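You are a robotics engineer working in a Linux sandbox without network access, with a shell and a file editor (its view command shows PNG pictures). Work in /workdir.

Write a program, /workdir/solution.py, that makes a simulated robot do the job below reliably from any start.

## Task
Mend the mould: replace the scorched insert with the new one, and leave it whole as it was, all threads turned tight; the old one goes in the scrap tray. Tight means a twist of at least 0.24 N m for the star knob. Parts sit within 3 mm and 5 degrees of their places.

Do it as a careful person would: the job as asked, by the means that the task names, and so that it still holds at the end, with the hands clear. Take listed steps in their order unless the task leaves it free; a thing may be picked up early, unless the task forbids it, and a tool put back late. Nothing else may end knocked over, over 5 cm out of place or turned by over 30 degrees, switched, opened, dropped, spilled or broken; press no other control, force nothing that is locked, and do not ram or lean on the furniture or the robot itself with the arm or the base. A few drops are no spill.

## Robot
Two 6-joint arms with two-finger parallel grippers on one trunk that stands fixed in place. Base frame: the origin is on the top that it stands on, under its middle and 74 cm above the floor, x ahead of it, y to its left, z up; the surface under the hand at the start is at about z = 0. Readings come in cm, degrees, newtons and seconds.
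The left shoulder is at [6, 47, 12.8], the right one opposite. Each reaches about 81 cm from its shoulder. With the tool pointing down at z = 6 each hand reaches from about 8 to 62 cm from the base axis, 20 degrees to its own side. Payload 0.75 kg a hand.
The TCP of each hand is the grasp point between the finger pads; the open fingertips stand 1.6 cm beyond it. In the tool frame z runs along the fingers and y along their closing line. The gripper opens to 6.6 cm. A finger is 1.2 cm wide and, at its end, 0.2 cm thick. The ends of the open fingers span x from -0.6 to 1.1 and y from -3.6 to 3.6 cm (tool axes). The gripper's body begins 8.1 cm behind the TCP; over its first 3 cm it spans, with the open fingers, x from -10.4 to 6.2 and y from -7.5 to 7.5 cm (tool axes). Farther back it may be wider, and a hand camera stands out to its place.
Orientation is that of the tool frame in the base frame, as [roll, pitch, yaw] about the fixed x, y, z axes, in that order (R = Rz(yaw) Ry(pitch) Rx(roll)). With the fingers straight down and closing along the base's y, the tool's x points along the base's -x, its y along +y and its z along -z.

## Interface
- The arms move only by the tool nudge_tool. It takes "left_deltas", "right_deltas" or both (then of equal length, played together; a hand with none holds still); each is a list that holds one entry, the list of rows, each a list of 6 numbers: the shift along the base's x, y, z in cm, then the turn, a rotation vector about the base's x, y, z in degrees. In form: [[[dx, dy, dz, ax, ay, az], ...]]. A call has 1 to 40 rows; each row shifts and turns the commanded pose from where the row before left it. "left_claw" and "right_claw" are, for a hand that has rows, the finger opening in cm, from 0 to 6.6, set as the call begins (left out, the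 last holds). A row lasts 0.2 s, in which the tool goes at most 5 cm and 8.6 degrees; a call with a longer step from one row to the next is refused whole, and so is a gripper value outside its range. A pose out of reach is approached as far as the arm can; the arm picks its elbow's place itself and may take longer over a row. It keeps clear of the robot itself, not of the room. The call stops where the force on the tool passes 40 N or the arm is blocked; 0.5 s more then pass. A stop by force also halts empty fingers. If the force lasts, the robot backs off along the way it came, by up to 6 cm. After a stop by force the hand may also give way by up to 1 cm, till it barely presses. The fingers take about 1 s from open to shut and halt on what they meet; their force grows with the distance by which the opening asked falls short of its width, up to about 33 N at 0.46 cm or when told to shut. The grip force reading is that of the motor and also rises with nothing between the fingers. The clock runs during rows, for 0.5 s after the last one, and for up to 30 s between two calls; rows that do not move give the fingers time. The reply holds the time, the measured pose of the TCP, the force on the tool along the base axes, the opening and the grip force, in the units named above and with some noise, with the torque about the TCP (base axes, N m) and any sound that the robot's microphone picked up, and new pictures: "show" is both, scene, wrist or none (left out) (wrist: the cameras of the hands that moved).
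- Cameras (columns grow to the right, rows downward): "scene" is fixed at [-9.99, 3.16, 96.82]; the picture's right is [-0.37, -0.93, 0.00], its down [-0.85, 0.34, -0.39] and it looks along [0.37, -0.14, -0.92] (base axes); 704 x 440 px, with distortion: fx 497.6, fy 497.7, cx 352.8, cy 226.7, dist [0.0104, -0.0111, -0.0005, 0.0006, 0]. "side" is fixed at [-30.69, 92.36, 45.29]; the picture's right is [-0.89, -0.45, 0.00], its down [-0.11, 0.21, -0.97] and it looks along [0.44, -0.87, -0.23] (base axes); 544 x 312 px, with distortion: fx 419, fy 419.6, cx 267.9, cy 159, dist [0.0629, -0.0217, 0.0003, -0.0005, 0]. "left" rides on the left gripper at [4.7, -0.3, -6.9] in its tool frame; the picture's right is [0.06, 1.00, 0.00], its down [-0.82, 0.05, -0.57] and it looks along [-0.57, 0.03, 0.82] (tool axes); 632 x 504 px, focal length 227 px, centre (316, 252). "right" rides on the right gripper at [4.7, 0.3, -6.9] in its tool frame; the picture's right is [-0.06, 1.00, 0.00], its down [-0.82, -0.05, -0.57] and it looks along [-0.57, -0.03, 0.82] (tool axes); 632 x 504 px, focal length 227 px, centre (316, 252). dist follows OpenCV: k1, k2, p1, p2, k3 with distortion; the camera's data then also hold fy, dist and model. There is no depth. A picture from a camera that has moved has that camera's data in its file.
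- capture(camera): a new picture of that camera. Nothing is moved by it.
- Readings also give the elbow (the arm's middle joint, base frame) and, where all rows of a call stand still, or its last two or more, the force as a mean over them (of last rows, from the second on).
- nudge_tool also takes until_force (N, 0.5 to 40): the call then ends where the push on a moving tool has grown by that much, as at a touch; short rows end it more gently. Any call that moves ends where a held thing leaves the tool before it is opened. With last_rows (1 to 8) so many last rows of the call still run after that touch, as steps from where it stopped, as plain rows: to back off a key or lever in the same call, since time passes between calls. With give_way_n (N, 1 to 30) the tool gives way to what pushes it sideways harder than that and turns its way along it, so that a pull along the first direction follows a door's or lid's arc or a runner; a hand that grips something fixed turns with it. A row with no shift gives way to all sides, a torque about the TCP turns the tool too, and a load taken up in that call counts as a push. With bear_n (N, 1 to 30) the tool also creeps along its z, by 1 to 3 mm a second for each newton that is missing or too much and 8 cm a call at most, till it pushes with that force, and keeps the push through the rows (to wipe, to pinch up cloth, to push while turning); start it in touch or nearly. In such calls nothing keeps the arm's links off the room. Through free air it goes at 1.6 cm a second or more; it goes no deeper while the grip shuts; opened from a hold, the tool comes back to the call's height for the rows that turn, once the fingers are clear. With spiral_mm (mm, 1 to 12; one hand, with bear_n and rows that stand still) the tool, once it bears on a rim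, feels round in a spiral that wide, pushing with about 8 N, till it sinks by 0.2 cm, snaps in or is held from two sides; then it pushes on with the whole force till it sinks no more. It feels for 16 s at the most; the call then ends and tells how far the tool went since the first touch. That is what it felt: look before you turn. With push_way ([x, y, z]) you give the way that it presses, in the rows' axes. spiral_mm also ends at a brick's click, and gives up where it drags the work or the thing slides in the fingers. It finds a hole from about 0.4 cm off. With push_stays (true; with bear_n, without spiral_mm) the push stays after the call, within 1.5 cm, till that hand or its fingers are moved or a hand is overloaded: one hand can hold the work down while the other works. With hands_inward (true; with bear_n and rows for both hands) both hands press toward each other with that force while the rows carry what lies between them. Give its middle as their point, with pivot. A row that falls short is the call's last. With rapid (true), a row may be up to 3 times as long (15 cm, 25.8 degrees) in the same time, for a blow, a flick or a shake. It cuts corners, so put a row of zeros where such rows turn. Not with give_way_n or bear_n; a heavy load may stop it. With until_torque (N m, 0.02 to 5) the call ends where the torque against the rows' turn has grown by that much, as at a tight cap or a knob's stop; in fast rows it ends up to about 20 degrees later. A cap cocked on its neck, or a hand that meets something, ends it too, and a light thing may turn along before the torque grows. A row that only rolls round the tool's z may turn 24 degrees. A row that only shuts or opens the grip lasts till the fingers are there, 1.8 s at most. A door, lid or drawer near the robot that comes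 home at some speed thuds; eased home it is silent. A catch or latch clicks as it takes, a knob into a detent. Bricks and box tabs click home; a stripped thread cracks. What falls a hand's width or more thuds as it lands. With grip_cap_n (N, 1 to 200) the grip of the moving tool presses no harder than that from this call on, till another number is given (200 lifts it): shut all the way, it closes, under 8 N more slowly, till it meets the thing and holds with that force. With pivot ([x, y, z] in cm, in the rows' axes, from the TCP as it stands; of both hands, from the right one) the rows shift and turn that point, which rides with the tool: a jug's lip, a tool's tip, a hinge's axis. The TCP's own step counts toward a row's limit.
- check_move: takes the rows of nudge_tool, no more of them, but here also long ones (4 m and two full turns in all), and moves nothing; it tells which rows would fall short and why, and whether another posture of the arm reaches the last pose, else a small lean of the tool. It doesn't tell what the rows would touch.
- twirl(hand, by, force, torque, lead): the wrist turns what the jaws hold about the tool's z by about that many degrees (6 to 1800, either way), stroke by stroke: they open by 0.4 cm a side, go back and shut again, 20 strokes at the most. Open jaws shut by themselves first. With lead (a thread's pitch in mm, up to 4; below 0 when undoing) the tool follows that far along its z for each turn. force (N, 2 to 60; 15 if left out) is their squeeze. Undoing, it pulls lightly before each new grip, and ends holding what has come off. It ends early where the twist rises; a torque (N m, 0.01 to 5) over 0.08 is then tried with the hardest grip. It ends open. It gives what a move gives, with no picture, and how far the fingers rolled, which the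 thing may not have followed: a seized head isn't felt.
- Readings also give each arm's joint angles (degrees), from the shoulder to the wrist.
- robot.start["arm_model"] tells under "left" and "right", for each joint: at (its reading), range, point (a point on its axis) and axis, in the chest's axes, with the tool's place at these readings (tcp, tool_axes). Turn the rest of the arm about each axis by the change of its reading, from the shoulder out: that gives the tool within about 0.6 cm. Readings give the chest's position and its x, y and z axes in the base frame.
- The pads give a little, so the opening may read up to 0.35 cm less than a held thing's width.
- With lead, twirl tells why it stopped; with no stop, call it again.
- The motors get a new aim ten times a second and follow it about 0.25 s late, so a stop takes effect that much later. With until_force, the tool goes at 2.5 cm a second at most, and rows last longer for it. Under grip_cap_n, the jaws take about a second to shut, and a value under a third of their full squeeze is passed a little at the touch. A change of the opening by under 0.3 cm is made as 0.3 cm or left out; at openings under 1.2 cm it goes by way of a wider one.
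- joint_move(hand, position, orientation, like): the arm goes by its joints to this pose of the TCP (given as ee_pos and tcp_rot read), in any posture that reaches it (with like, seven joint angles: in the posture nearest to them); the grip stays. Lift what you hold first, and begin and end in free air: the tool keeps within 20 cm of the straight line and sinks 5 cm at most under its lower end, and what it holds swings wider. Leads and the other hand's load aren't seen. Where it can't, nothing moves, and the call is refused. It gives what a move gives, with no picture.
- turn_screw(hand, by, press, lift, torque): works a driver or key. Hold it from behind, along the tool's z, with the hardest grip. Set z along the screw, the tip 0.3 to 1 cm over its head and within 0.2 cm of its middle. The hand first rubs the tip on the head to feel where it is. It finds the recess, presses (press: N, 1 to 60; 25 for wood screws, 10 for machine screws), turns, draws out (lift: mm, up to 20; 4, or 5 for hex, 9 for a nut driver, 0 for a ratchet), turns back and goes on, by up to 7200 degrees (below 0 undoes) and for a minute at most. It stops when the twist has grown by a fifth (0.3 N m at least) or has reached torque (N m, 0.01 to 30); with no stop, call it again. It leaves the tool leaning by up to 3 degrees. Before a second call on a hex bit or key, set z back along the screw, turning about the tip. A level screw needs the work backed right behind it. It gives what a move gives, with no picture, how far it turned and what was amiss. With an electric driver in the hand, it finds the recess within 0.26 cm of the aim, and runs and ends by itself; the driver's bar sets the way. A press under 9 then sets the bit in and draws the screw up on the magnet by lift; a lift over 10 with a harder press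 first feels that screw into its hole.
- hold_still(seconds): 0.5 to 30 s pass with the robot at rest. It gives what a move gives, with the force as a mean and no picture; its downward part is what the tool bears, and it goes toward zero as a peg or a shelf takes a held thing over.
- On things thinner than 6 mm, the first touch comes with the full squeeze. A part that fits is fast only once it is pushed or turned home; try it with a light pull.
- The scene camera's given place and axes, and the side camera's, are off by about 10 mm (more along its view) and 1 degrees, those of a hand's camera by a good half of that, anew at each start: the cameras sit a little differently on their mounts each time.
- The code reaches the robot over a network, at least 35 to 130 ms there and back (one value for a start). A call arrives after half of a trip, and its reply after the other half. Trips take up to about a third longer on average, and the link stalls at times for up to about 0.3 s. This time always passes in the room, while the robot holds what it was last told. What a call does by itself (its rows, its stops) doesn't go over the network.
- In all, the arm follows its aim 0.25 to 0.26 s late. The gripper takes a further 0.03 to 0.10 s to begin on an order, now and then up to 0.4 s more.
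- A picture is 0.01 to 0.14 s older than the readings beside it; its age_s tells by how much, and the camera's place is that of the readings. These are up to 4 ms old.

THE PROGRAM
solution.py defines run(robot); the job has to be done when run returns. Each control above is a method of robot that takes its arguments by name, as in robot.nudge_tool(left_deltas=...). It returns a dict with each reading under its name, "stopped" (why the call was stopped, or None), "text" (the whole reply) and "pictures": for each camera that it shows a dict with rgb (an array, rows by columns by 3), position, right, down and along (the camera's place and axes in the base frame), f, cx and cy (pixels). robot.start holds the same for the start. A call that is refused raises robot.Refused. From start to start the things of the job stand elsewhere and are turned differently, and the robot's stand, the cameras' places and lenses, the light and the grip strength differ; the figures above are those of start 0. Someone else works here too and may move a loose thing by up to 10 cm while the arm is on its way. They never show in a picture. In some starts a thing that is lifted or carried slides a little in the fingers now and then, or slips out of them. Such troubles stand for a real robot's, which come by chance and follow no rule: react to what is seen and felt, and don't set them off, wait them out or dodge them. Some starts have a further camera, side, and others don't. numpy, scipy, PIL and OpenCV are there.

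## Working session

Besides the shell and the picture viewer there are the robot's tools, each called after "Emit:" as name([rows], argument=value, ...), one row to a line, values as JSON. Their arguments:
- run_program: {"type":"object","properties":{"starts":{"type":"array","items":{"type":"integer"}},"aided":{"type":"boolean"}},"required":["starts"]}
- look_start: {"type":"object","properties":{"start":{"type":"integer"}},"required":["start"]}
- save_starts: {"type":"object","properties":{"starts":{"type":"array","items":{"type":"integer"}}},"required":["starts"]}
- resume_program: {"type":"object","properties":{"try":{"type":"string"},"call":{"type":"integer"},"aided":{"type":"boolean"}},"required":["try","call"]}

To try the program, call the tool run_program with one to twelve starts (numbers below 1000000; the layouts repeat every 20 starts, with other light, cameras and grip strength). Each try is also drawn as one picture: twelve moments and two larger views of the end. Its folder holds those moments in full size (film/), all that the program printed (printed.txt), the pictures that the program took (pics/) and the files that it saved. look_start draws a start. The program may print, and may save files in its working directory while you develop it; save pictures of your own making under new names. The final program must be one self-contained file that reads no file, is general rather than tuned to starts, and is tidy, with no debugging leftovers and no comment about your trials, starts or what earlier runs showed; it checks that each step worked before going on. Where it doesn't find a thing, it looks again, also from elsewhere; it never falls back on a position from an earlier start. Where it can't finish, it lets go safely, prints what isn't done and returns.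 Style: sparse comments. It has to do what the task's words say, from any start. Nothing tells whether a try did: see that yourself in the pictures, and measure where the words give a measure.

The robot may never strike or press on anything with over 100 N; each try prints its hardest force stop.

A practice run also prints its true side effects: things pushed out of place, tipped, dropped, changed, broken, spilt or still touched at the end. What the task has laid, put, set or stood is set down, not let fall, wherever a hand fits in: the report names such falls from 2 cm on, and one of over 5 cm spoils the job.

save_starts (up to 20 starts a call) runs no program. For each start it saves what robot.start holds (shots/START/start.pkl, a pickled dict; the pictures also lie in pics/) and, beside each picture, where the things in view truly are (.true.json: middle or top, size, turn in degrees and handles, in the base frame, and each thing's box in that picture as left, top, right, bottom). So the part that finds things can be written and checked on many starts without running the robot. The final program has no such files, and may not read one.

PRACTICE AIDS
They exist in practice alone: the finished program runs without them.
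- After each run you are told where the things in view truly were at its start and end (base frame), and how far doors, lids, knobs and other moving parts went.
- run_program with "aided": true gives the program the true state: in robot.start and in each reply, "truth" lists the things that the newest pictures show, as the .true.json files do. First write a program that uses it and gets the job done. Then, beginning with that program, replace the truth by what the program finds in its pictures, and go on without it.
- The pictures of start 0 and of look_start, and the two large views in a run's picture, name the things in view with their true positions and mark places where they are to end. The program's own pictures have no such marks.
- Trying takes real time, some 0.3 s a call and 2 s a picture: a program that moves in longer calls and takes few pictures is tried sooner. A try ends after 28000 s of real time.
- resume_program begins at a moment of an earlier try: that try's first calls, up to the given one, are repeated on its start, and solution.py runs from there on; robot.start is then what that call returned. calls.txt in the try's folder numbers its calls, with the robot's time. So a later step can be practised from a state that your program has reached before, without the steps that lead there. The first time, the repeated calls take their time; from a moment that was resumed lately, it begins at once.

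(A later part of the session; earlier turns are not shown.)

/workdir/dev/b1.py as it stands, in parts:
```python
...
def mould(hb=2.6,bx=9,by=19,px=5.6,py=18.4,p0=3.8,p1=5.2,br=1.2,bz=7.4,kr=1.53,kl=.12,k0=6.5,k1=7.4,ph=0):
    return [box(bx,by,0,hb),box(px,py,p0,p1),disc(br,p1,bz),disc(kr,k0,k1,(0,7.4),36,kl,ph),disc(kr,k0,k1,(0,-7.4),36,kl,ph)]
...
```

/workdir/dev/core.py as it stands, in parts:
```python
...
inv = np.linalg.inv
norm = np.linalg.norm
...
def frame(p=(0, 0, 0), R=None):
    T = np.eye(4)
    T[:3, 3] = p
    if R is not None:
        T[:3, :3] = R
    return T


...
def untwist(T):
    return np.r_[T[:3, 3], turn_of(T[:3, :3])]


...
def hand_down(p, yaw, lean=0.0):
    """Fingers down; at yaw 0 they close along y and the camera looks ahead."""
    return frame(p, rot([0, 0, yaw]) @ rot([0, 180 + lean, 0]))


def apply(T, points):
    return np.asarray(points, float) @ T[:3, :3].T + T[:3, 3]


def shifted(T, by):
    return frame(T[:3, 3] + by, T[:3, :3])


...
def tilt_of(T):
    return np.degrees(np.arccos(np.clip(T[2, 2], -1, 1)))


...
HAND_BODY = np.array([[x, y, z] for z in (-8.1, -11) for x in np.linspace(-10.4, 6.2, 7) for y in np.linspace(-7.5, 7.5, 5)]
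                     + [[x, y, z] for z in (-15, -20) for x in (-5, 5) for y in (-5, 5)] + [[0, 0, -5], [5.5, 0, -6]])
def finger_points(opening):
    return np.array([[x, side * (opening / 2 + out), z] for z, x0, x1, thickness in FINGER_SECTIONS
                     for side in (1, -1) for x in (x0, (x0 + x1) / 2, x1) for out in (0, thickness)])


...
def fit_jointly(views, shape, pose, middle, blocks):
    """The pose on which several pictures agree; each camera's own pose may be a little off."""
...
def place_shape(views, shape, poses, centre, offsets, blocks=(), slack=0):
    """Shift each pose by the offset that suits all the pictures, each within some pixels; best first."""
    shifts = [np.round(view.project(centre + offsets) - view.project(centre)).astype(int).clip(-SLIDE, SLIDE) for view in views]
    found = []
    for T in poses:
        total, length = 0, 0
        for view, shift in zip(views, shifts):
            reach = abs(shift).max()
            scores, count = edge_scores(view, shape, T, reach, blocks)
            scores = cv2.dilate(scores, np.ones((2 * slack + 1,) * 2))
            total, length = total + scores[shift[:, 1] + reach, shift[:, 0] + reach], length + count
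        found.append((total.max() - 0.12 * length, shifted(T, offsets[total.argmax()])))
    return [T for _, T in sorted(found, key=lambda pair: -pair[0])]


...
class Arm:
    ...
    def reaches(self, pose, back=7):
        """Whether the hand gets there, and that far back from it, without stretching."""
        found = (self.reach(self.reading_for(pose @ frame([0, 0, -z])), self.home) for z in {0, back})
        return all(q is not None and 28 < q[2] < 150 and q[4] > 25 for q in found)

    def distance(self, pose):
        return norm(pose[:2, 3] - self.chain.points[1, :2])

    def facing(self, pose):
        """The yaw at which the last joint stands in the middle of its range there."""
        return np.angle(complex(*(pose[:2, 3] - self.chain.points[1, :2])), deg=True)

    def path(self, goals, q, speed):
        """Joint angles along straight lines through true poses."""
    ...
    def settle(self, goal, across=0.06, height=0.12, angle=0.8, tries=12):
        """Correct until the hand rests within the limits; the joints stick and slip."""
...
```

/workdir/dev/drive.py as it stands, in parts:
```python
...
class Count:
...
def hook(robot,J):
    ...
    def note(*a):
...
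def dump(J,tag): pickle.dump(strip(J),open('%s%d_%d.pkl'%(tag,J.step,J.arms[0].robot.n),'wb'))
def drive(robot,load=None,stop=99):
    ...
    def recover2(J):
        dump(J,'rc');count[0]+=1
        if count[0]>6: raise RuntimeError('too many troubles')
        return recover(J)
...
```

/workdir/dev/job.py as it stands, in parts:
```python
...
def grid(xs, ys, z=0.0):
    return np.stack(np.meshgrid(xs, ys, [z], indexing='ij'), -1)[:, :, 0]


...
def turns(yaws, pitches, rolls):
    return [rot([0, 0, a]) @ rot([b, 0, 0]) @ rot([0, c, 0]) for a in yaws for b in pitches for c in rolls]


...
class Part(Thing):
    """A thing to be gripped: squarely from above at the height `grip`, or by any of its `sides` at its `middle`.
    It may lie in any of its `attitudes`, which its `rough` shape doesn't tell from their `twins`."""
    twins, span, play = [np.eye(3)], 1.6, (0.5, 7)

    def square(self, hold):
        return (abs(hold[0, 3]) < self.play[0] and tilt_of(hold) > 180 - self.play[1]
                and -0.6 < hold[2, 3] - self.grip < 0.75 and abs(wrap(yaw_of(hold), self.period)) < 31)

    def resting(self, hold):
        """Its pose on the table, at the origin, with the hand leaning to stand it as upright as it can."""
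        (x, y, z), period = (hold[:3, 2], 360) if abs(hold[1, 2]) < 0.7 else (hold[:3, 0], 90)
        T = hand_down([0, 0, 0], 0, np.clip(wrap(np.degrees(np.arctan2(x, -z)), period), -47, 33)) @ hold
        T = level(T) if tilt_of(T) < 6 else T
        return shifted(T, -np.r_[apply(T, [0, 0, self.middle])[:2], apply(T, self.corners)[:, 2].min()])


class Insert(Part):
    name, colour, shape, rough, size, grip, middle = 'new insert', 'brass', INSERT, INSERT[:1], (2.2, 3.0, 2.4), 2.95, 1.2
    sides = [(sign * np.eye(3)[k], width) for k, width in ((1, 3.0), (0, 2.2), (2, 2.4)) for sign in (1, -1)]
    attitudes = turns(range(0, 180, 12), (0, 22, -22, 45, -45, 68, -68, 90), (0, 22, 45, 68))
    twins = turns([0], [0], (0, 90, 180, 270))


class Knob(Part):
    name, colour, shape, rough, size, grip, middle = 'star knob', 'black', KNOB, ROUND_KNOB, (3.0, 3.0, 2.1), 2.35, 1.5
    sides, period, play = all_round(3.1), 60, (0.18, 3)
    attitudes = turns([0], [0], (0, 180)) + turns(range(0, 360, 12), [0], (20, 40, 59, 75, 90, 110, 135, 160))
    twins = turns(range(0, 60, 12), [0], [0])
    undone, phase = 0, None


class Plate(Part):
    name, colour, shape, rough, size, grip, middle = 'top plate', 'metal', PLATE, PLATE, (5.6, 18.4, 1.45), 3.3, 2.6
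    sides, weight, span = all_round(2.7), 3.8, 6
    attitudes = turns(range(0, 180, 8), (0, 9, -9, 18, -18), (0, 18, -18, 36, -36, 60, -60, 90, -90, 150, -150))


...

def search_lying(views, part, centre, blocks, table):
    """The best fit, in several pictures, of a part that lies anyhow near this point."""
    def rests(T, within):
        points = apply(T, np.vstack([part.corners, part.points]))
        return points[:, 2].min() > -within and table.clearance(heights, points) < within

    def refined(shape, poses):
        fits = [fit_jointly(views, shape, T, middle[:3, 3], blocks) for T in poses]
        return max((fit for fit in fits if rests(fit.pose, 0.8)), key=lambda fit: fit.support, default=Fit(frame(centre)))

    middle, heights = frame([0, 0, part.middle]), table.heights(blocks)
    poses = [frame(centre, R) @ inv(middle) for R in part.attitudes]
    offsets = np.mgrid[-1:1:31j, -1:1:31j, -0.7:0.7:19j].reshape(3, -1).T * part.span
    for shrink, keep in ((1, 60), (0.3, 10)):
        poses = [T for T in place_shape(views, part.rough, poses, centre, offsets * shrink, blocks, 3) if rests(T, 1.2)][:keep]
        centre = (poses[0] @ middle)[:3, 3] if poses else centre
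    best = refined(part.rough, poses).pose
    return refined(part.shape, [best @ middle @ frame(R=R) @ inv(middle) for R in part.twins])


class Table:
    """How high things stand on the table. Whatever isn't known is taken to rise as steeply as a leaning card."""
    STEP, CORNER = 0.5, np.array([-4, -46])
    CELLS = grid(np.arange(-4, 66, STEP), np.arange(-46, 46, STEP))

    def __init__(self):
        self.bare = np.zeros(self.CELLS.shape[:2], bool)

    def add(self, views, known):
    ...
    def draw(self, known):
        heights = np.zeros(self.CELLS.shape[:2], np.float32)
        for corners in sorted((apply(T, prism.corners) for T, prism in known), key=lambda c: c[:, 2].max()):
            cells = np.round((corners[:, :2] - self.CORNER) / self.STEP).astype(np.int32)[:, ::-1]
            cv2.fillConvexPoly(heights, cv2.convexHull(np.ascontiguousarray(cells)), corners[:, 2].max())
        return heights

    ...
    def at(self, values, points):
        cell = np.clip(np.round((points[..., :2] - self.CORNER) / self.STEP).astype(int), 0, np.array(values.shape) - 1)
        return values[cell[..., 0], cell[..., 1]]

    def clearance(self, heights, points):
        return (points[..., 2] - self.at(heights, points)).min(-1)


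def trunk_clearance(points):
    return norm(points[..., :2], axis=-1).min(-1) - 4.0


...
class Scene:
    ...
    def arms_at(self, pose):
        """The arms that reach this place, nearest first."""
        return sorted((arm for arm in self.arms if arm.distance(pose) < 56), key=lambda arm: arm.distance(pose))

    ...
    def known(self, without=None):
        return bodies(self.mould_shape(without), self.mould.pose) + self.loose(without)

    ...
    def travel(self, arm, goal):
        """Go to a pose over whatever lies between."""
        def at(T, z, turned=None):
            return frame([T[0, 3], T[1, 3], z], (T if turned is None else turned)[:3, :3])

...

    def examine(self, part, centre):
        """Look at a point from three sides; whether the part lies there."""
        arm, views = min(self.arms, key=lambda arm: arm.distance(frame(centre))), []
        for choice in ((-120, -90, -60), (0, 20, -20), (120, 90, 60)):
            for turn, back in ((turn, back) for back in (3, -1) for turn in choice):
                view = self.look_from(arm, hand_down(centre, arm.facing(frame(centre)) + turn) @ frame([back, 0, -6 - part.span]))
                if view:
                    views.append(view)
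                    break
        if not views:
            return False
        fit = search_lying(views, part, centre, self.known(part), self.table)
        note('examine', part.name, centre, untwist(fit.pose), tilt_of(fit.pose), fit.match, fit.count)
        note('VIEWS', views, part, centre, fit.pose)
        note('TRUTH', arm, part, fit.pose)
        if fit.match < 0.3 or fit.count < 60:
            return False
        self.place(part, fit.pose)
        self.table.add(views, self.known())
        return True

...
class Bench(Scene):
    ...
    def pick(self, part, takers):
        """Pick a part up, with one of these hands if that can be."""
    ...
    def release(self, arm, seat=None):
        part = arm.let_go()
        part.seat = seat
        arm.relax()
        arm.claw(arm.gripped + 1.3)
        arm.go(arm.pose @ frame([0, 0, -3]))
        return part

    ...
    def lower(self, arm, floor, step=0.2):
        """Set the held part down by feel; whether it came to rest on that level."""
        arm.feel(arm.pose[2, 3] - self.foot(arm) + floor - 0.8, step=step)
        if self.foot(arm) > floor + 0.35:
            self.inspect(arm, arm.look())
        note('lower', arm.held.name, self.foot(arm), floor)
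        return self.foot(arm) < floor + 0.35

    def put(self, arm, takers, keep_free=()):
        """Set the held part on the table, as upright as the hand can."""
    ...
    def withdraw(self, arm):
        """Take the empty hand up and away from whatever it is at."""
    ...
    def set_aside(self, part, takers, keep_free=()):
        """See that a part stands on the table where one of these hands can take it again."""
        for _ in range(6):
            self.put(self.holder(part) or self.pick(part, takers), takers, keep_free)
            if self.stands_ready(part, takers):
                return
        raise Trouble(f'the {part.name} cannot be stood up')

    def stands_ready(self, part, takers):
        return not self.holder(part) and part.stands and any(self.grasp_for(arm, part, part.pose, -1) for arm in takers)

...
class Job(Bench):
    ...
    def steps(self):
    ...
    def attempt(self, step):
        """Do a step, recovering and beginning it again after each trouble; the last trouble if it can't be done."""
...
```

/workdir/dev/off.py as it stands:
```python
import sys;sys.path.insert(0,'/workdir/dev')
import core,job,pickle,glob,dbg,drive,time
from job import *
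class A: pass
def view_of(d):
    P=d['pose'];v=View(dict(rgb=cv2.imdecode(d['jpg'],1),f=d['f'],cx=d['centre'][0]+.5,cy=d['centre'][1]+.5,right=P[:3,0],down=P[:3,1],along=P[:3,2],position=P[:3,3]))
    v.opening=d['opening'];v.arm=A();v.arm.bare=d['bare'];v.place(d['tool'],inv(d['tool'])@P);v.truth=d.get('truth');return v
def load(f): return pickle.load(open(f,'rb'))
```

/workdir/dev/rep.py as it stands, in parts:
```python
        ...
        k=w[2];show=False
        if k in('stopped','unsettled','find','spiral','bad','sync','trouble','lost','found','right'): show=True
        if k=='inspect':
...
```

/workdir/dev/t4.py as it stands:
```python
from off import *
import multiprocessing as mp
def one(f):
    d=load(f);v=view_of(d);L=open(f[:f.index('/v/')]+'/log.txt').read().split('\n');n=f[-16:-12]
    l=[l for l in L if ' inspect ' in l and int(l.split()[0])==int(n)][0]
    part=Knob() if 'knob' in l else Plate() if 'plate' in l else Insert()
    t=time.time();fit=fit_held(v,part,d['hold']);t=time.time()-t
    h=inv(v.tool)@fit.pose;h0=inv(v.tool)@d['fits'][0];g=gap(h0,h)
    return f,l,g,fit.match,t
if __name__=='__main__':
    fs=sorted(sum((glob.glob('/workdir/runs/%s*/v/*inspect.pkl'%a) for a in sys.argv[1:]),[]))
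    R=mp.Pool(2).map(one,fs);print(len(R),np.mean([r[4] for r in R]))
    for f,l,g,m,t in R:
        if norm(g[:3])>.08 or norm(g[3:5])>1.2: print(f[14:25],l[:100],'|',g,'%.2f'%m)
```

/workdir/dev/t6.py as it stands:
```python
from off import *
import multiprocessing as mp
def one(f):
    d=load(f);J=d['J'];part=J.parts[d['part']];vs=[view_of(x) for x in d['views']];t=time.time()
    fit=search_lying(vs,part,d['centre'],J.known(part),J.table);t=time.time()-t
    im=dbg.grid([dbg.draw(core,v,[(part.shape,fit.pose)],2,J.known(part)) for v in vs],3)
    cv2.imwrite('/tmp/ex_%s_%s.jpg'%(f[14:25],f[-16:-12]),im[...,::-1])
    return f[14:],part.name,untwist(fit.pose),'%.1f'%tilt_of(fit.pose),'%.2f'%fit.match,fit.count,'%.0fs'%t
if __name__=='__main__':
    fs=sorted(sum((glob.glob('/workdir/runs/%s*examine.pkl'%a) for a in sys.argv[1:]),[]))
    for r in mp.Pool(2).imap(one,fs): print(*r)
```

```bash
cd /workdir/dev; python3 - <<'EOF'
j=open('job.py').read()
def rep(a,b,n=1):
    global j
    assert j.count(a)>=1,a
    j=j.replace(a,b)
old=j[j.index("def search_lying"):j.index("class Table")]
new='''def search_lying(views, part, centre, blocks, levels):
    """The best fit, in several pictures, of a part that lies near this point on one of these levels."""
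    def refined(shape, poses):
        fits = [fit_jointly(views, shape, T, middle[:3, 3], blocks) for T in poses]
        return max(fits, key=lambda fit: fit.support * (apply(fit.pose, part.corners)[:, 2].min() > -0.6))

    def best(attitudes, z):
        poses = [frame(centre * [1, 1, 0], R) @ inv(middle) for R in attitudes]
        poses = [shifted(T, [0, 0, z - apply(T, part.corners)[:, 2].min()]) for T in poses]
        for reach, keep in ((part.span, 40), (0.8, 6)):
            offsets = grid(*[np.linspace(-reach, reach, 41)] * 2).reshape(-1, 3)
            poses = place_shape(views, part.rough, poses, (poses[0] @ middle)[:3, 3], offsets, blocks, 3)[:keep]
        pose = refined(part.rough, poses).pose
        return refined(part.shape, [pose @ middle @ frame(R=R) @ inv(middle) for R in part.twins])

    middle = frame([0, 0, part.middle])
    fit = max((best(part.stable, z) for z in levels), key=lambda fit: fit.support)
    if fit.match < 0.42 or len(levels) > 1:
        leaning = max((best(part.leaning, z) for z in levels), key=lambda fit: fit.support)
        return leaning if leaning.support > 1.1 * fit.support else fit
    return fit


'''
rep(old,new)
rep('''        fit = search_lying(views, part, centre, self.known(part), self.table)
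''','''        fit = search_lying(views, part, centre, self.known(part), self.levels(part, centre))
''')
rep('''    def examine(self''','''    def levels(self, part, centre):
        """The heights of the known surfaces round a point."""
        near = norm(self.table.CELLS[..., :2] - centre[:2], axis=2) < part.span + 2
        heights = np.unique(self.table.draw(self.known(part))[near])
        return heights[np.diff(heights, prepend=-1) > 0.3]

    def examine(self''')
rep('''    It may lie in any of its `attitudes`, which its `rough` shape doesn't tell from their `twins`."""''','''    It lies in a `stable` or a `leaning` attitude, which its `rough` shape doesn't tell from their `twins`."""''')
rep("    attitudes = turns(range(0, 180, 12), (0, 22, -22, 45, -45, 68, -68, 90), (0, 22, 45, 68))\n",
"    stable = turns(range(0, 180, 10), (0, 90), (0, 90))\n    leaning = turns(range(0, 180, 12), (0, 22, -22, 45, -45, 68, -68, 90), (0, 22, 45, 68))\n")
rep("    twins = turns([0], [0], (0, 90, 180, 270))","    twins = turns([0], [0], (0, 90, 180, 270))")
rep("    attitudes = turns([0], [0], (0, 180)) + turns(range(0, 360, 12), [0], (20, 40, 59, 75, 90, 110, 135, 160))\n",
"    stable = turns([0], [0], (0, 180)) + turns(range(0, 360, 12), [0], [59])\n    leaning = turns(range(0, 360, 12), [0], (20, 40, 75, 90, 110, 135, 160))\n")
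rep("    attitudes = turns(range(0, 180, 8), (0, 9, -9, 18, -18), (0, 18, -18, 36, -36, 60, -60, 90, -90, 150, -150))\n",
"    stable = turns(range(0, 180, 6), [0], (0, 90, -90, 125, -125))\n    leaning = turns(range(0, 180, 9), (0, 8, -8, 16, -16), (0, 15, -15, 32, -32, 55, -55))\n")
open('job.py','w').write(j)
c=open('core.py').read()
c=c.replace("total, length = 0, 0","total, length = 0, 30").replace("total.max() - 0.12 * length,","total.max() / length ** 0.5,")
open('core.py','w').write(c)
EOF
sed -i "s/J.known(part),J.table);t=time/J.known(part),J.levels(part,d['centre']));t=time/; s/'%.0fs'%t/'%.0fs'%t,J.levels(part,d['centre'])/" t6.py; OMP_NUM_THREADS=1 python3 t6.py '021*/v/0[25]' '022*/v/028' '022*78/v/0'; OMP_NUM_THREADS=1 python3 t4.py 021
```

```text
021_start75/v/0292_examine.pkl top plate [ 11.26 -10.42   0.13  -0.09   0.11  -5.88] 0.1 0.49 916 7s [0.]
021_start76/v/0591_examine.pkl top plate [26.21  4.25  3.92  0.26 -0.69 -0.42] 0.7 0.48 672 112s [0.  2.6 3.8 7.3]
022_start77/v/0281_examine.pkl top plate [  10.98   -5.46    0.01   -1.13    0.25 -179.73] 0.7 0.39 294 19s [0.  2.6]
022_start77/v/0286_examine.pkl top plate [10.97 -5.46 -0.    0.14  0.76  0.24] 0.8 0.40 297 21s [0.  2.6]
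022_start78/v/0314_examine.pkl top plate [  18.36   -2.43    0.28   -1.95   -0.14 -179.86] 1.2 0.51 853 7s [0.]
022_start78/v/0645_examine.pkl star knob [31.07 11.12  4.85  0.63  0.96 44.3 ] 1.1 0.49 288 22s [0.   2.6  5.25 6.05]
022_start78/v/0676_examine.pkl star knob [31.05 11.13  4.85 -0.15  0.19 47.35] 0.2 0.47 281 23s [0.   2.6  5.25 6.05]
022_start78/v/0709_examine.pkl star knob [31.06 11.15  4.92 -0.03 -0.1  -9.06] 0.1 0.50 300 25s [0.   2.6  5.25 6.05]
022_start78/v/0779_examine.pkl star knob [31.04 11.12  4.89 -0.14  0.81 47.98] 0.8 0.49 281 26s [0.   2.6  5.25 6.05]
94 0.4786551480597638
021_start76  215   406 inspect right scorched insert [ 0.07 -0.07  3.22] [-0.1   1.11  0.4 ] 0.36 133 | [-0.07  0.02  0.72  0.   16.01  0.22] 0.65
021_start76  222   415 inspect right scorched insert [ 0.02 -0.06  3.35] [-0.33 -0.23  0.48] 0.28 133 | [ 0.01  0.01  0.54  0.17 17.53 -0.09] 0.59
```

```bash
cd /workdir/dev; cat > mess.py <<'EOF'
"""Practice only: lay a part down gently on its side or on the mould, then let the program find it and stand it up."""
from drive import *
from job import *
import job as jm
def lay(J,part,rng,note,on_mould=False):
    ways=jm.ways_to_grip
    def leaned(p,pose):
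        for g in ways(p,pose):
            if g.tilt>=0 and 180-tilt_of(g.pose)>29 and abs(g.pose[2,1])<.3: g.cost=rng.random();g.tilt=0;yield g
    if not on_mould: jm.ways_to_grip=leaned
    try: arm=J.pick(part,J.arms)
    finally: jm.ways_to_grip=ways
    lean=0 if on_mould else -46 if arm.pose[2,0]<0 else 33
    H=J.table.heights(J.known(part));D=J.table.draw(J.known(part))
    for _ in range(3000):
        p=np.r_[(J.mould.pose if on_mould else arm.pose)[:2,3]+rng.uniform(-9,9,2),0]
        h=hand_down(p,arm.facing(frame(p))+rng.uniform(-130,130),lean);pts=apply(h@arm.hold,np.vstack([part.points,part.corners]))
        z=J.table.at(D,pts).max()
        if on_mould and (z<2 or z>5.5 or J.table.at(D,pts.mean(0))<z-.1) or not on_mould and J.table.at(H,pts).max()>0: continue
        h=shifted(h,[0,0,z-pts[:,2].min()]);P=apply(h,np.vstack([finger_points(4.4),HAND_BODY]))
        if J.table.clearance(H,P)>-.1 and trunk_clearance(P)>1.5 and arm.reaches(h) and arm.distance(h)<55: break
    else: note('lay: no place');return J.put(arm,[arm])
    note('lay',part.name,untwist(h@arm.hold),'tilt',tilt_of(h@arm.hold),'level',z)
    J.travel(arm,shifted(h,[0,0,1.5]));arm.settle(shifted(h,[0,0,.7]),.4,.3,1.5);J.lower(arm,z);J.release(arm);J.withdraw(arm)
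    part.pose=shifted(part.pose,np.r_[rng.uniform(-3,3,2),0]);part.lost=True
def practise(robot,rounds=3):
    R=Count(robot);J=job.Job(R);J.step=0;note=hook(R,J)
    rng=np.random.default_rng(int(robot.start['pictures']['left']['rgb'].sum())%100000)
    recover=job.Job.recover;count=[0]
    def recover2(J):
        dump(J,'rc');count[0]+=1
        if count[0]>14: raise RuntimeError('too many troubles')
        return recover(J)
    job.Job.recover=recover2
    try:
        for w,f in J.steps()[:2]:
            t=J.attempt(f)
            if t: raise t
        for k in range(rounds):
            part=[J.knobs[0],J.new][rng.integers(2) if k==0 else int(part is J.knobs[0])];mode=rng.choice([1,1,2,2,0]);J.step=20+k
            note('=====',J.step,part.name,'mode',mode)
            for _ in range(max(mode,1)):
                lay(J,part,rng,note,mode==0);note('--- recover');J.recover()
            takers=J.arms_at(J.mould.pose)
            t=J.attempt(lambda:J.stands_ready(part,takers) or J.set_aside(part,takers))
            if isinstance(t,Trouble): raise t
            note('stood',part.name,untwist(part.pose))
        note('DONE')
    except Exception: note('FAILED',traceback.format_exc());dump(J,'tr')
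EOF
cat > ../solution.py <<'EOF'
import sys;sys.path.insert(0,'/workdir/dev')
from mess import practise
def run(robot): practise(robot,2)
EOF
python3 -c "import mess"; sed -i "s/'trouble','lost','found','right'/'trouble','lay','lay:','stood','examine','patches','---'/" rep.py
```

```text
(no output)
```

Emit:
run_program(starts=[86,87,88,89,90,91,92,93], aided=true)

```text
start 86: the program ran to its end; ended at 477 s after 232 calls; force stops 0; side effects: none; picture: runs/023_start86/film.png
truly, at the start (base frame, cm): insert middle [14.7, 5.6, 1.2], turned 55.0 degrees; mould top plate middle [26.0, 4.0, 5.6], turned -90.0 degrees; star knob middle [26.0, 11.4, 6.3], turned -90.0 degrees; star knob middle [26.0, -3.4, 6.3], turned -90.0 degrees; scrap tray top [28.5, -15.7, 0.4], turned -56.0 degrees; scrap tray middle [28.5, -15.7, 1.4], turned -56.0 degrees; mould bolster middle [26.0, 4.0, 3.1], turned -90.0 degrees; leaflet middle [50.8, -2.3, 13.3], turned -90.0 degrees; stock jar middle [61.8, -39.0, 5.5], turned 130.0 degrees
truly, at the end (base frame, cm): insert middle [15.1, 21.4, 1.2], turned 57.0 degrees; mould top plate middle [26.0, 4.0, 5.6], turned -90.0 degrees; star knob middle [15.6, 15.0, 1.2], turned -150.0 degrees; star knob middle [26.0, -3.4, 6.3], turned -90.0 degrees; scrap tray top [28.5, -15.7, 0.4], turned -56.0 degrees; mould bolster middle [26.0, 4.0, 3.1], turned -90.0 degrees; scrap tray middle [28.5, -15.7, 1.4], turned -56.0 degrees; leaflet middle [50.8, -2.3, 13.3], turned -90.0 degrees

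start 87: the program ran to its end; ended at 465 s after 177 calls; force stops 0; side effects: none; picture: runs/023_start87/film.png
truly, at the start (base frame, cm): insert middle [26.0, 3.2, 2.6], turned -90.0 degrees; insert middle [26.0, 0.4, 2.6], turned -90.0 degrees; insert middle [15.7, -5.0, 1.2], turned -132.0 degrees; insert middle [26.0, -5.2, 2.6], turned -90.0 degrees; mould top plate middle [26.0, -1.0, 5.6], turned -90.0 degrees; star knob middle [26.0, 6.4, 6.3], turned -90.0 degrees; star knob middle [26.0, -8.4, 6.3], turned -90.0 degrees; scorched insert middle [26.0, -2.4, 2.6], turned -90.0 degrees; scrap tray top [17.2, -26.5, 0.4], turned -173.0 degrees; leaflet middle [47.1, -13.2, 13.3], turned -90.0 degrees; mould bolster middle [26.0, -1.0, 3.1], turned -90.0 degrees; scrap tray middle [17.2, -26.5, 1.4], turned -173.0 degrees; stock jar middle [61.8, -44.0, 5.5], turned 130.0 degrees
truly, at the end (base frame, cm): insert middle [26.0, 3.2, 2.6], turned -90.0 degrees; insert middle [26.0, 0.4, 2.6], turned -90.0 degrees; insert middle [15.7, -5.0, 1.2], turned -132.0 degrees; insert middle [26.0, -5.2, 2.6], turned -90.0 degrees; mould top plate middle [26.0, -1.0, 5.6], turned -90.0 degrees; star knob middle [19.5, -7.7, 1.2], turned 88.0 degrees; star knob middle [26.0, -8.4, 6.3], turned -90.0 degrees; scorched insert middle [26.0, -2.4, 2.6], turned -90.0 degrees; scrap tray top [17.2, -26.5, 0.4], turned -173.0 degrees; stock jar middle [61.7, -43.8, 5.5], turned 133.0 degrees; stock jar middle [63.0, -54.0, 5.5], turned 90.0 degrees; leaflet middle [46.3, -17.8, 13.3], turned -89.0 degrees; mould bolster middle [26.0, -1.0, 3.1], turned -90.0 degrees

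start 88: the program ran to its end; ended at 540 s after 239 calls; force stops 0; side effects: none; picture: runs/023_start88/film.png
truly, at the start (base frame, cm): insert middle [31.0, 3.2, 2.6], turned -90.0 degrees; insert middle [31.0, 0.4, 2.6], turned -90.0 degrees; insert middle [20.3, -20.6, 1.2], turned 114.0 degrees; insert middle [31.0, -5.2, 2.6], turned -90.0 degrees; mould top plate middle [31.0, -1.0, 5.6], turned -90.0 degrees; star knob middle [31.0, 6.4, 6.3], turned -90.0 degrees; star knob middle [31.0, -8.4, 6.3], turned -90.0 degrees; scorched insert middle [31.0, -2.4, 2.6], turned -90.0 degrees; scrap tray top [36.0, -27.7, 0.4], turned 85.0 degrees; mould bolster middle [31.0, -1.0, 3.1], turned -90.0 degrees; scrap tray middle [36.0, -27.7, 1.4], turned 85.0 degrees; leaflet middle [58.7, 0.4, 13.3], turned -93.0 degrees; stock jar middle [66.8, -44.0, 5.5], turned 130.0 degrees; stock jar middle [68.0, -54.0, 5.5], turned 90.0 degrees
truly, at the end (base frame, cm): insert middle [31.0, 3.2, 2.6], turned -90.0 degrees; insert middle [31.0, 0.4, 2.6], turned -90.0 degrees; insert middle [18.4, -26.9, 1.2], turned 170.0 degrees; insert middle [31.0, -5.2, 2.6], turned -90.0 degrees; mould top plate middle [31.0, -1.0, 5.6], turned -90.0 degrees; star knob middle [23.1, 23.8, 1.2], turned 48.0 degrees; star knob middle [31.0, -8.4, 6.3], turned -90.0 degrees; scorched insert middle [31.0, -2.4, 2.6], turned -90.0 degrees; scrap tray top [36.0, -27.7, 0.4], turned 85.0 degrees; mould bolster middle [31.0, -1.0, 3.1], turned -90.0 degrees; scrap tray middle [36.0, -27.7, 1.4], turned 85.0 degrees; leaflet middle [58.7, 0.4, 13.3], turned -93.0 degrees

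start 89: the program ran to its end; ended at 431 s after 216 calls; force stops 0; side effects: none; picture: runs/023_start89/film.png
truly, at the start (base frame, cm): insert middle [11.1, -10.3, 1.2], turned 147.0 degrees; mould top plate middle [21.0, -1.0, 5.6], turned -90.0 degrees; star knob middle [21.0, 6.4, 6.3], turned -90.0 degrees; star knob middle [21.0, -8.4, 6.3], turned -90.0 degrees; scrap tray top [7.0, -21.2, 0.4], turned 16.0 degrees; mould bolster middle [21.0, -1.0, 3.1], turned -90.0 degrees; leaflet middle [48.0, -12.9, 13.3], turned -87.0 degrees; stock jar middle [56.8, -44.0, 5.5], turned 130.0 degrees; scrap tray middle [7.0, -21.2, 1.4], turned 16.0 degrees; stock jar middle [58.0, -54.0, 5.5], turned 90.0 degrees
truly, at the end (base frame, cm): insert middle [29.1, -21.7, 1.2], turned -2.0 degrees; mould top plate middle [21.0, -1.0, 5.6], turned -90.0 degrees; star knob middle [26.0, 16.0, 1.2], turned -154.0 degrees; star knob middle [21.0, -8.4, 6.3], turned -90.0 degrees; scrap tray top [7.0, -21.2, 0.4], turned 16.0 degrees; leaflet middle [48.0, -12.9, 13.3], turned -87.0 degrees; mould bolster middle [21.0, -1.0, 3.1], turned -90.0 degrees; scrap tray middle [7.0, -21.2, 1.4], turned 16.0 degrees; stock jar middle [56.8, -44.0, 5.5], turned 130.0 degrees; stock jar middle [58.0, -54.0, 5.5], turned 90.0 degrees; stock box middle [57.2, 51.9, 7.5], turned -79.0 degrees

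start 90: the program ran to its end; ended at 493 s after 239 calls; force stops 0; side effects: none; picture: runs/023_start90/film.png
truly, at the start (base frame, cm): insert middle [26.0, 8.2, 2.6], turned -90.0 degrees; insert middle [26.0, 5.4, 2.6], turned -90.0 degrees; insert middle [12.7, -4.1, 1.2], turned 80.0 degrees; insert middle [26.0, -0.2, 2.6], turned -90.0 degrees; mould top plate middle [26.0, 4.0, 5.6], turned -90.0 degrees; star knob middle [26.0, 11.4, 6.3], turned -90.0 degrees; star knob middle [26.0, -3.4, 6.3], turned -90.0 degrees; scorched insert middle [26.0, 2.6, 2.6], turned -90.0 degrees; scrap tray top [26.4, -24.4, 0.4], turned -166.0 degrees; scrap tray middle [26.4, -24.4, 1.4], turned -166.0 degrees; leaflet middle [55.2, -5.1, 13.3], turned -86.0 degrees; mould bolster middle [26.0, 4.0, 3.1], turned -90.0 degrees; stock jar middle [61.8, -39.0, 5.5], turned 130.0 degrees
truly, at the end (base frame, cm): insert middle [26.0, 8.2, 2.6], turned -90.0 degrees; insert middle [26.0, 5.4, 2.6], turned -90.0 degrees; insert middle [15.2, -1.0, 1.2], turned -29.0 degrees; insert middle [26.0, -0.2, 2.6], turned -90.0 degrees; mould top plate middle [26.0, 4.0, 5.6], turned -90.0 degrees; star knob middle [22.9, 27.5, 1.2], turned 90.0 degrees; star knob middle [26.0, -3.4, 6.3], turned -90.0 degrees; scorched insert middle [26.0, 2.6, 2.6], turned -90.0 degrees; scrap tray top [26.4, -24.4, 0.4], turned -166.0 degrees; mould bolster middle [26.0, 4.0, 3.1], turned -90.0 degrees; scrap tray middle [26.4, -24.4, 1.4], turned -166.0 degrees; leaflet middle [55.2, -5.1, 13.3], turned -86.0 degrees

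start 91: the program ran to its end; ended at 1378 s after 683 calls; force stops 0; side effects: none; picture: runs/023_start91/film.png
truly, at the start (base frame, cm): insert middle [13.6, 5.6, 1.2], turned -156.0 degrees; mould top plate middle [26.0, 4.0, 5.6], turned -90.0 degrees; star knob middle [26.0, 11.4, 6.3], turned -90.0 degrees; star knob middle [26.0, -3.4, 6.3], turned -90.0 degrees; scrap tray top [26.6, -27.4, 0.4], turned 78.0 degrees; mould bolster middle [26.0, 4.0, 3.1], turned -90.0 degrees; scrap tray middle [26.6, -27.4, 1.4], turned 78.0 degrees; leaflet middle [52.5, -7.3, 13.3], turned -103.0 degrees; stock jar middle [61.8, -39.0, 5.5], turned 130.0 degrees
truly, at the end (base frame, cm): insert middle [26.1, 8.1, 2.6], turned -90.0 degrees; insert middle [26.0, 5.3, 2.6], turned -90.0 degrees; insert middle [7.1, 10.8, 1.2], turned -103.0 degrees; insert middle [26.0, -0.2, 2.6], turned -90.0 degrees; mould top plate middle [26.0, 3.9, 5.6], turned -90.0 degrees; star knob middle [37.7, 21.2, 1.2], turned 114.0 degrees; star knob middle [26.0, -3.5, 6.3], turned -90.0 degrees; scorched insert middle [26.0, 2.5, 2.6], turned -90.0 degrees; scrap tray top [26.6, -27.4, 0.4], turned 78.0 degrees; scrap tray middle [26.6, -27.4, 1.4], turned 78.0 degrees; mould bolster middle [26.0, 3.9, 3.1], turned -90.0 degrees; leaflet middle [52.5, -7.3, 13.3], turned -103.0 degrees

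start 92: the program ran to its end; ended at 210 s after 103 calls; force stops 0; side effects: none; picture: runs/023_start92/film.png
truly, at the start (base frame, cm): insert middle [26.0, 8.2, 2.6], turned -90.0 degrees; insert middle [26.0, 5.4, 2.6], turned -90.0 degrees; insert middle [16.2, -2.3, 1.2], turned -114.0 degrees; mould top plate middle [26.0, 4.0, 5.6], turned -90.0 degrees; star knob middle [26.0, 11.4, 6.3], turned -90.0 degrees; star knob middle [26.0, -3.4, 6.3], turned -90.0 degrees; scorched insert middle [26.0, 2.6, 2.6], turned -90.0 degrees; scrap tray top [25.2, -17.7, 0.4], turned -77.0 degrees; leaflet middle [49.4, 9.2, 13.3], turned -82.0 degrees; mould bolster middle [26.0, 4.0, 3.1], turned -90.0 degrees; scrap tray middle [25.2, -17.7, 1.4], turned -77.0 degrees; stock jar middle [61.8, -39.0, 5.5], turned 130.0 degrees
truly, at the end (base frame, cm): insert middle [26.0, 8.2, 2.6], turned -90.0 degrees; insert middle [26.0, 5.4, 2.6], turned -90.0 degrees; insert middle [16.2, -2.3, 1.2], turned -114.0 degrees; mould top plate middle [26.0, 4.0, 5.6], turned -90.0 degrees; star knob middle [23.1, 19.6, 1.2], turned -11.0 degrees; star knob middle [26.0, -3.4, 6.3], turned -90.0 degrees; scorched insert middle [26.0, 2.6, 2.6], turned -90.0 degrees; scrap tray top [25.2, -17.7, 0.4], turned -77.0 degrees; mould bolster middle [26.0, 4.0, 3.1], turned -90.0 degrees; scrap tray middle [25.2, -17.7, 1.4], turned -77.0 degrees; leaflet middle [49.4, 9.2, 13.3], turned -82.0 degrees

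start 93: the program ran to its end; ended at 592 s after 279 calls; force stops 0; side effects: none; picture: runs/023_start93/film.png
truly, at the start (base frame, cm): insert middle [39.0, -9.6, 1.2], turned -77.0 degrees; mould top plate middle [31.0, -1.0, 5.6], turned -90.0 degrees; star knob middle [31.0, 6.4, 6.3], turned -90.0 degrees; star knob middle [31.0, -8.4, 6.3], turned -90.0 degrees; scrap tray top [28.5, -21.6, 0.4], turned -86.0 degrees; mould bolster middle [31.0, -1.0, 3.1], turned -90.0 degrees; scrap tray middle [28.5, -21.6, 1.4], turned -86.0 degrees; leaflet middle [59.9, 7.1, 13.3], turned -84.0 degrees; stock jar middle [66.8, -44.0, 5.5], turned 130.0 degrees
truly, at the end (base frame, cm): insert middle [45.9, -16.0, 1.2], turned 132.0 degrees; mould top plate middle [31.0, -1.0, 5.6], turned -90.0 degrees; star knob middle [27.8, 18.4, 1.2], turned -120.0 degrees; star knob middle [31.0, -8.4, 6.3], turned -90.0 degrees; scrap tray top [28.5, -21.6, 0.4], turned -86.0 degrees; mould bolster middle [31.0, -1.0, 3.1], turned -90.0 degrees; scrap tray middle [28.5, -21.6, 1.4], turned -86.0 degrees; leaflet middle [59.9, 7.1, 13.3], turned -84.0 degrees
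```

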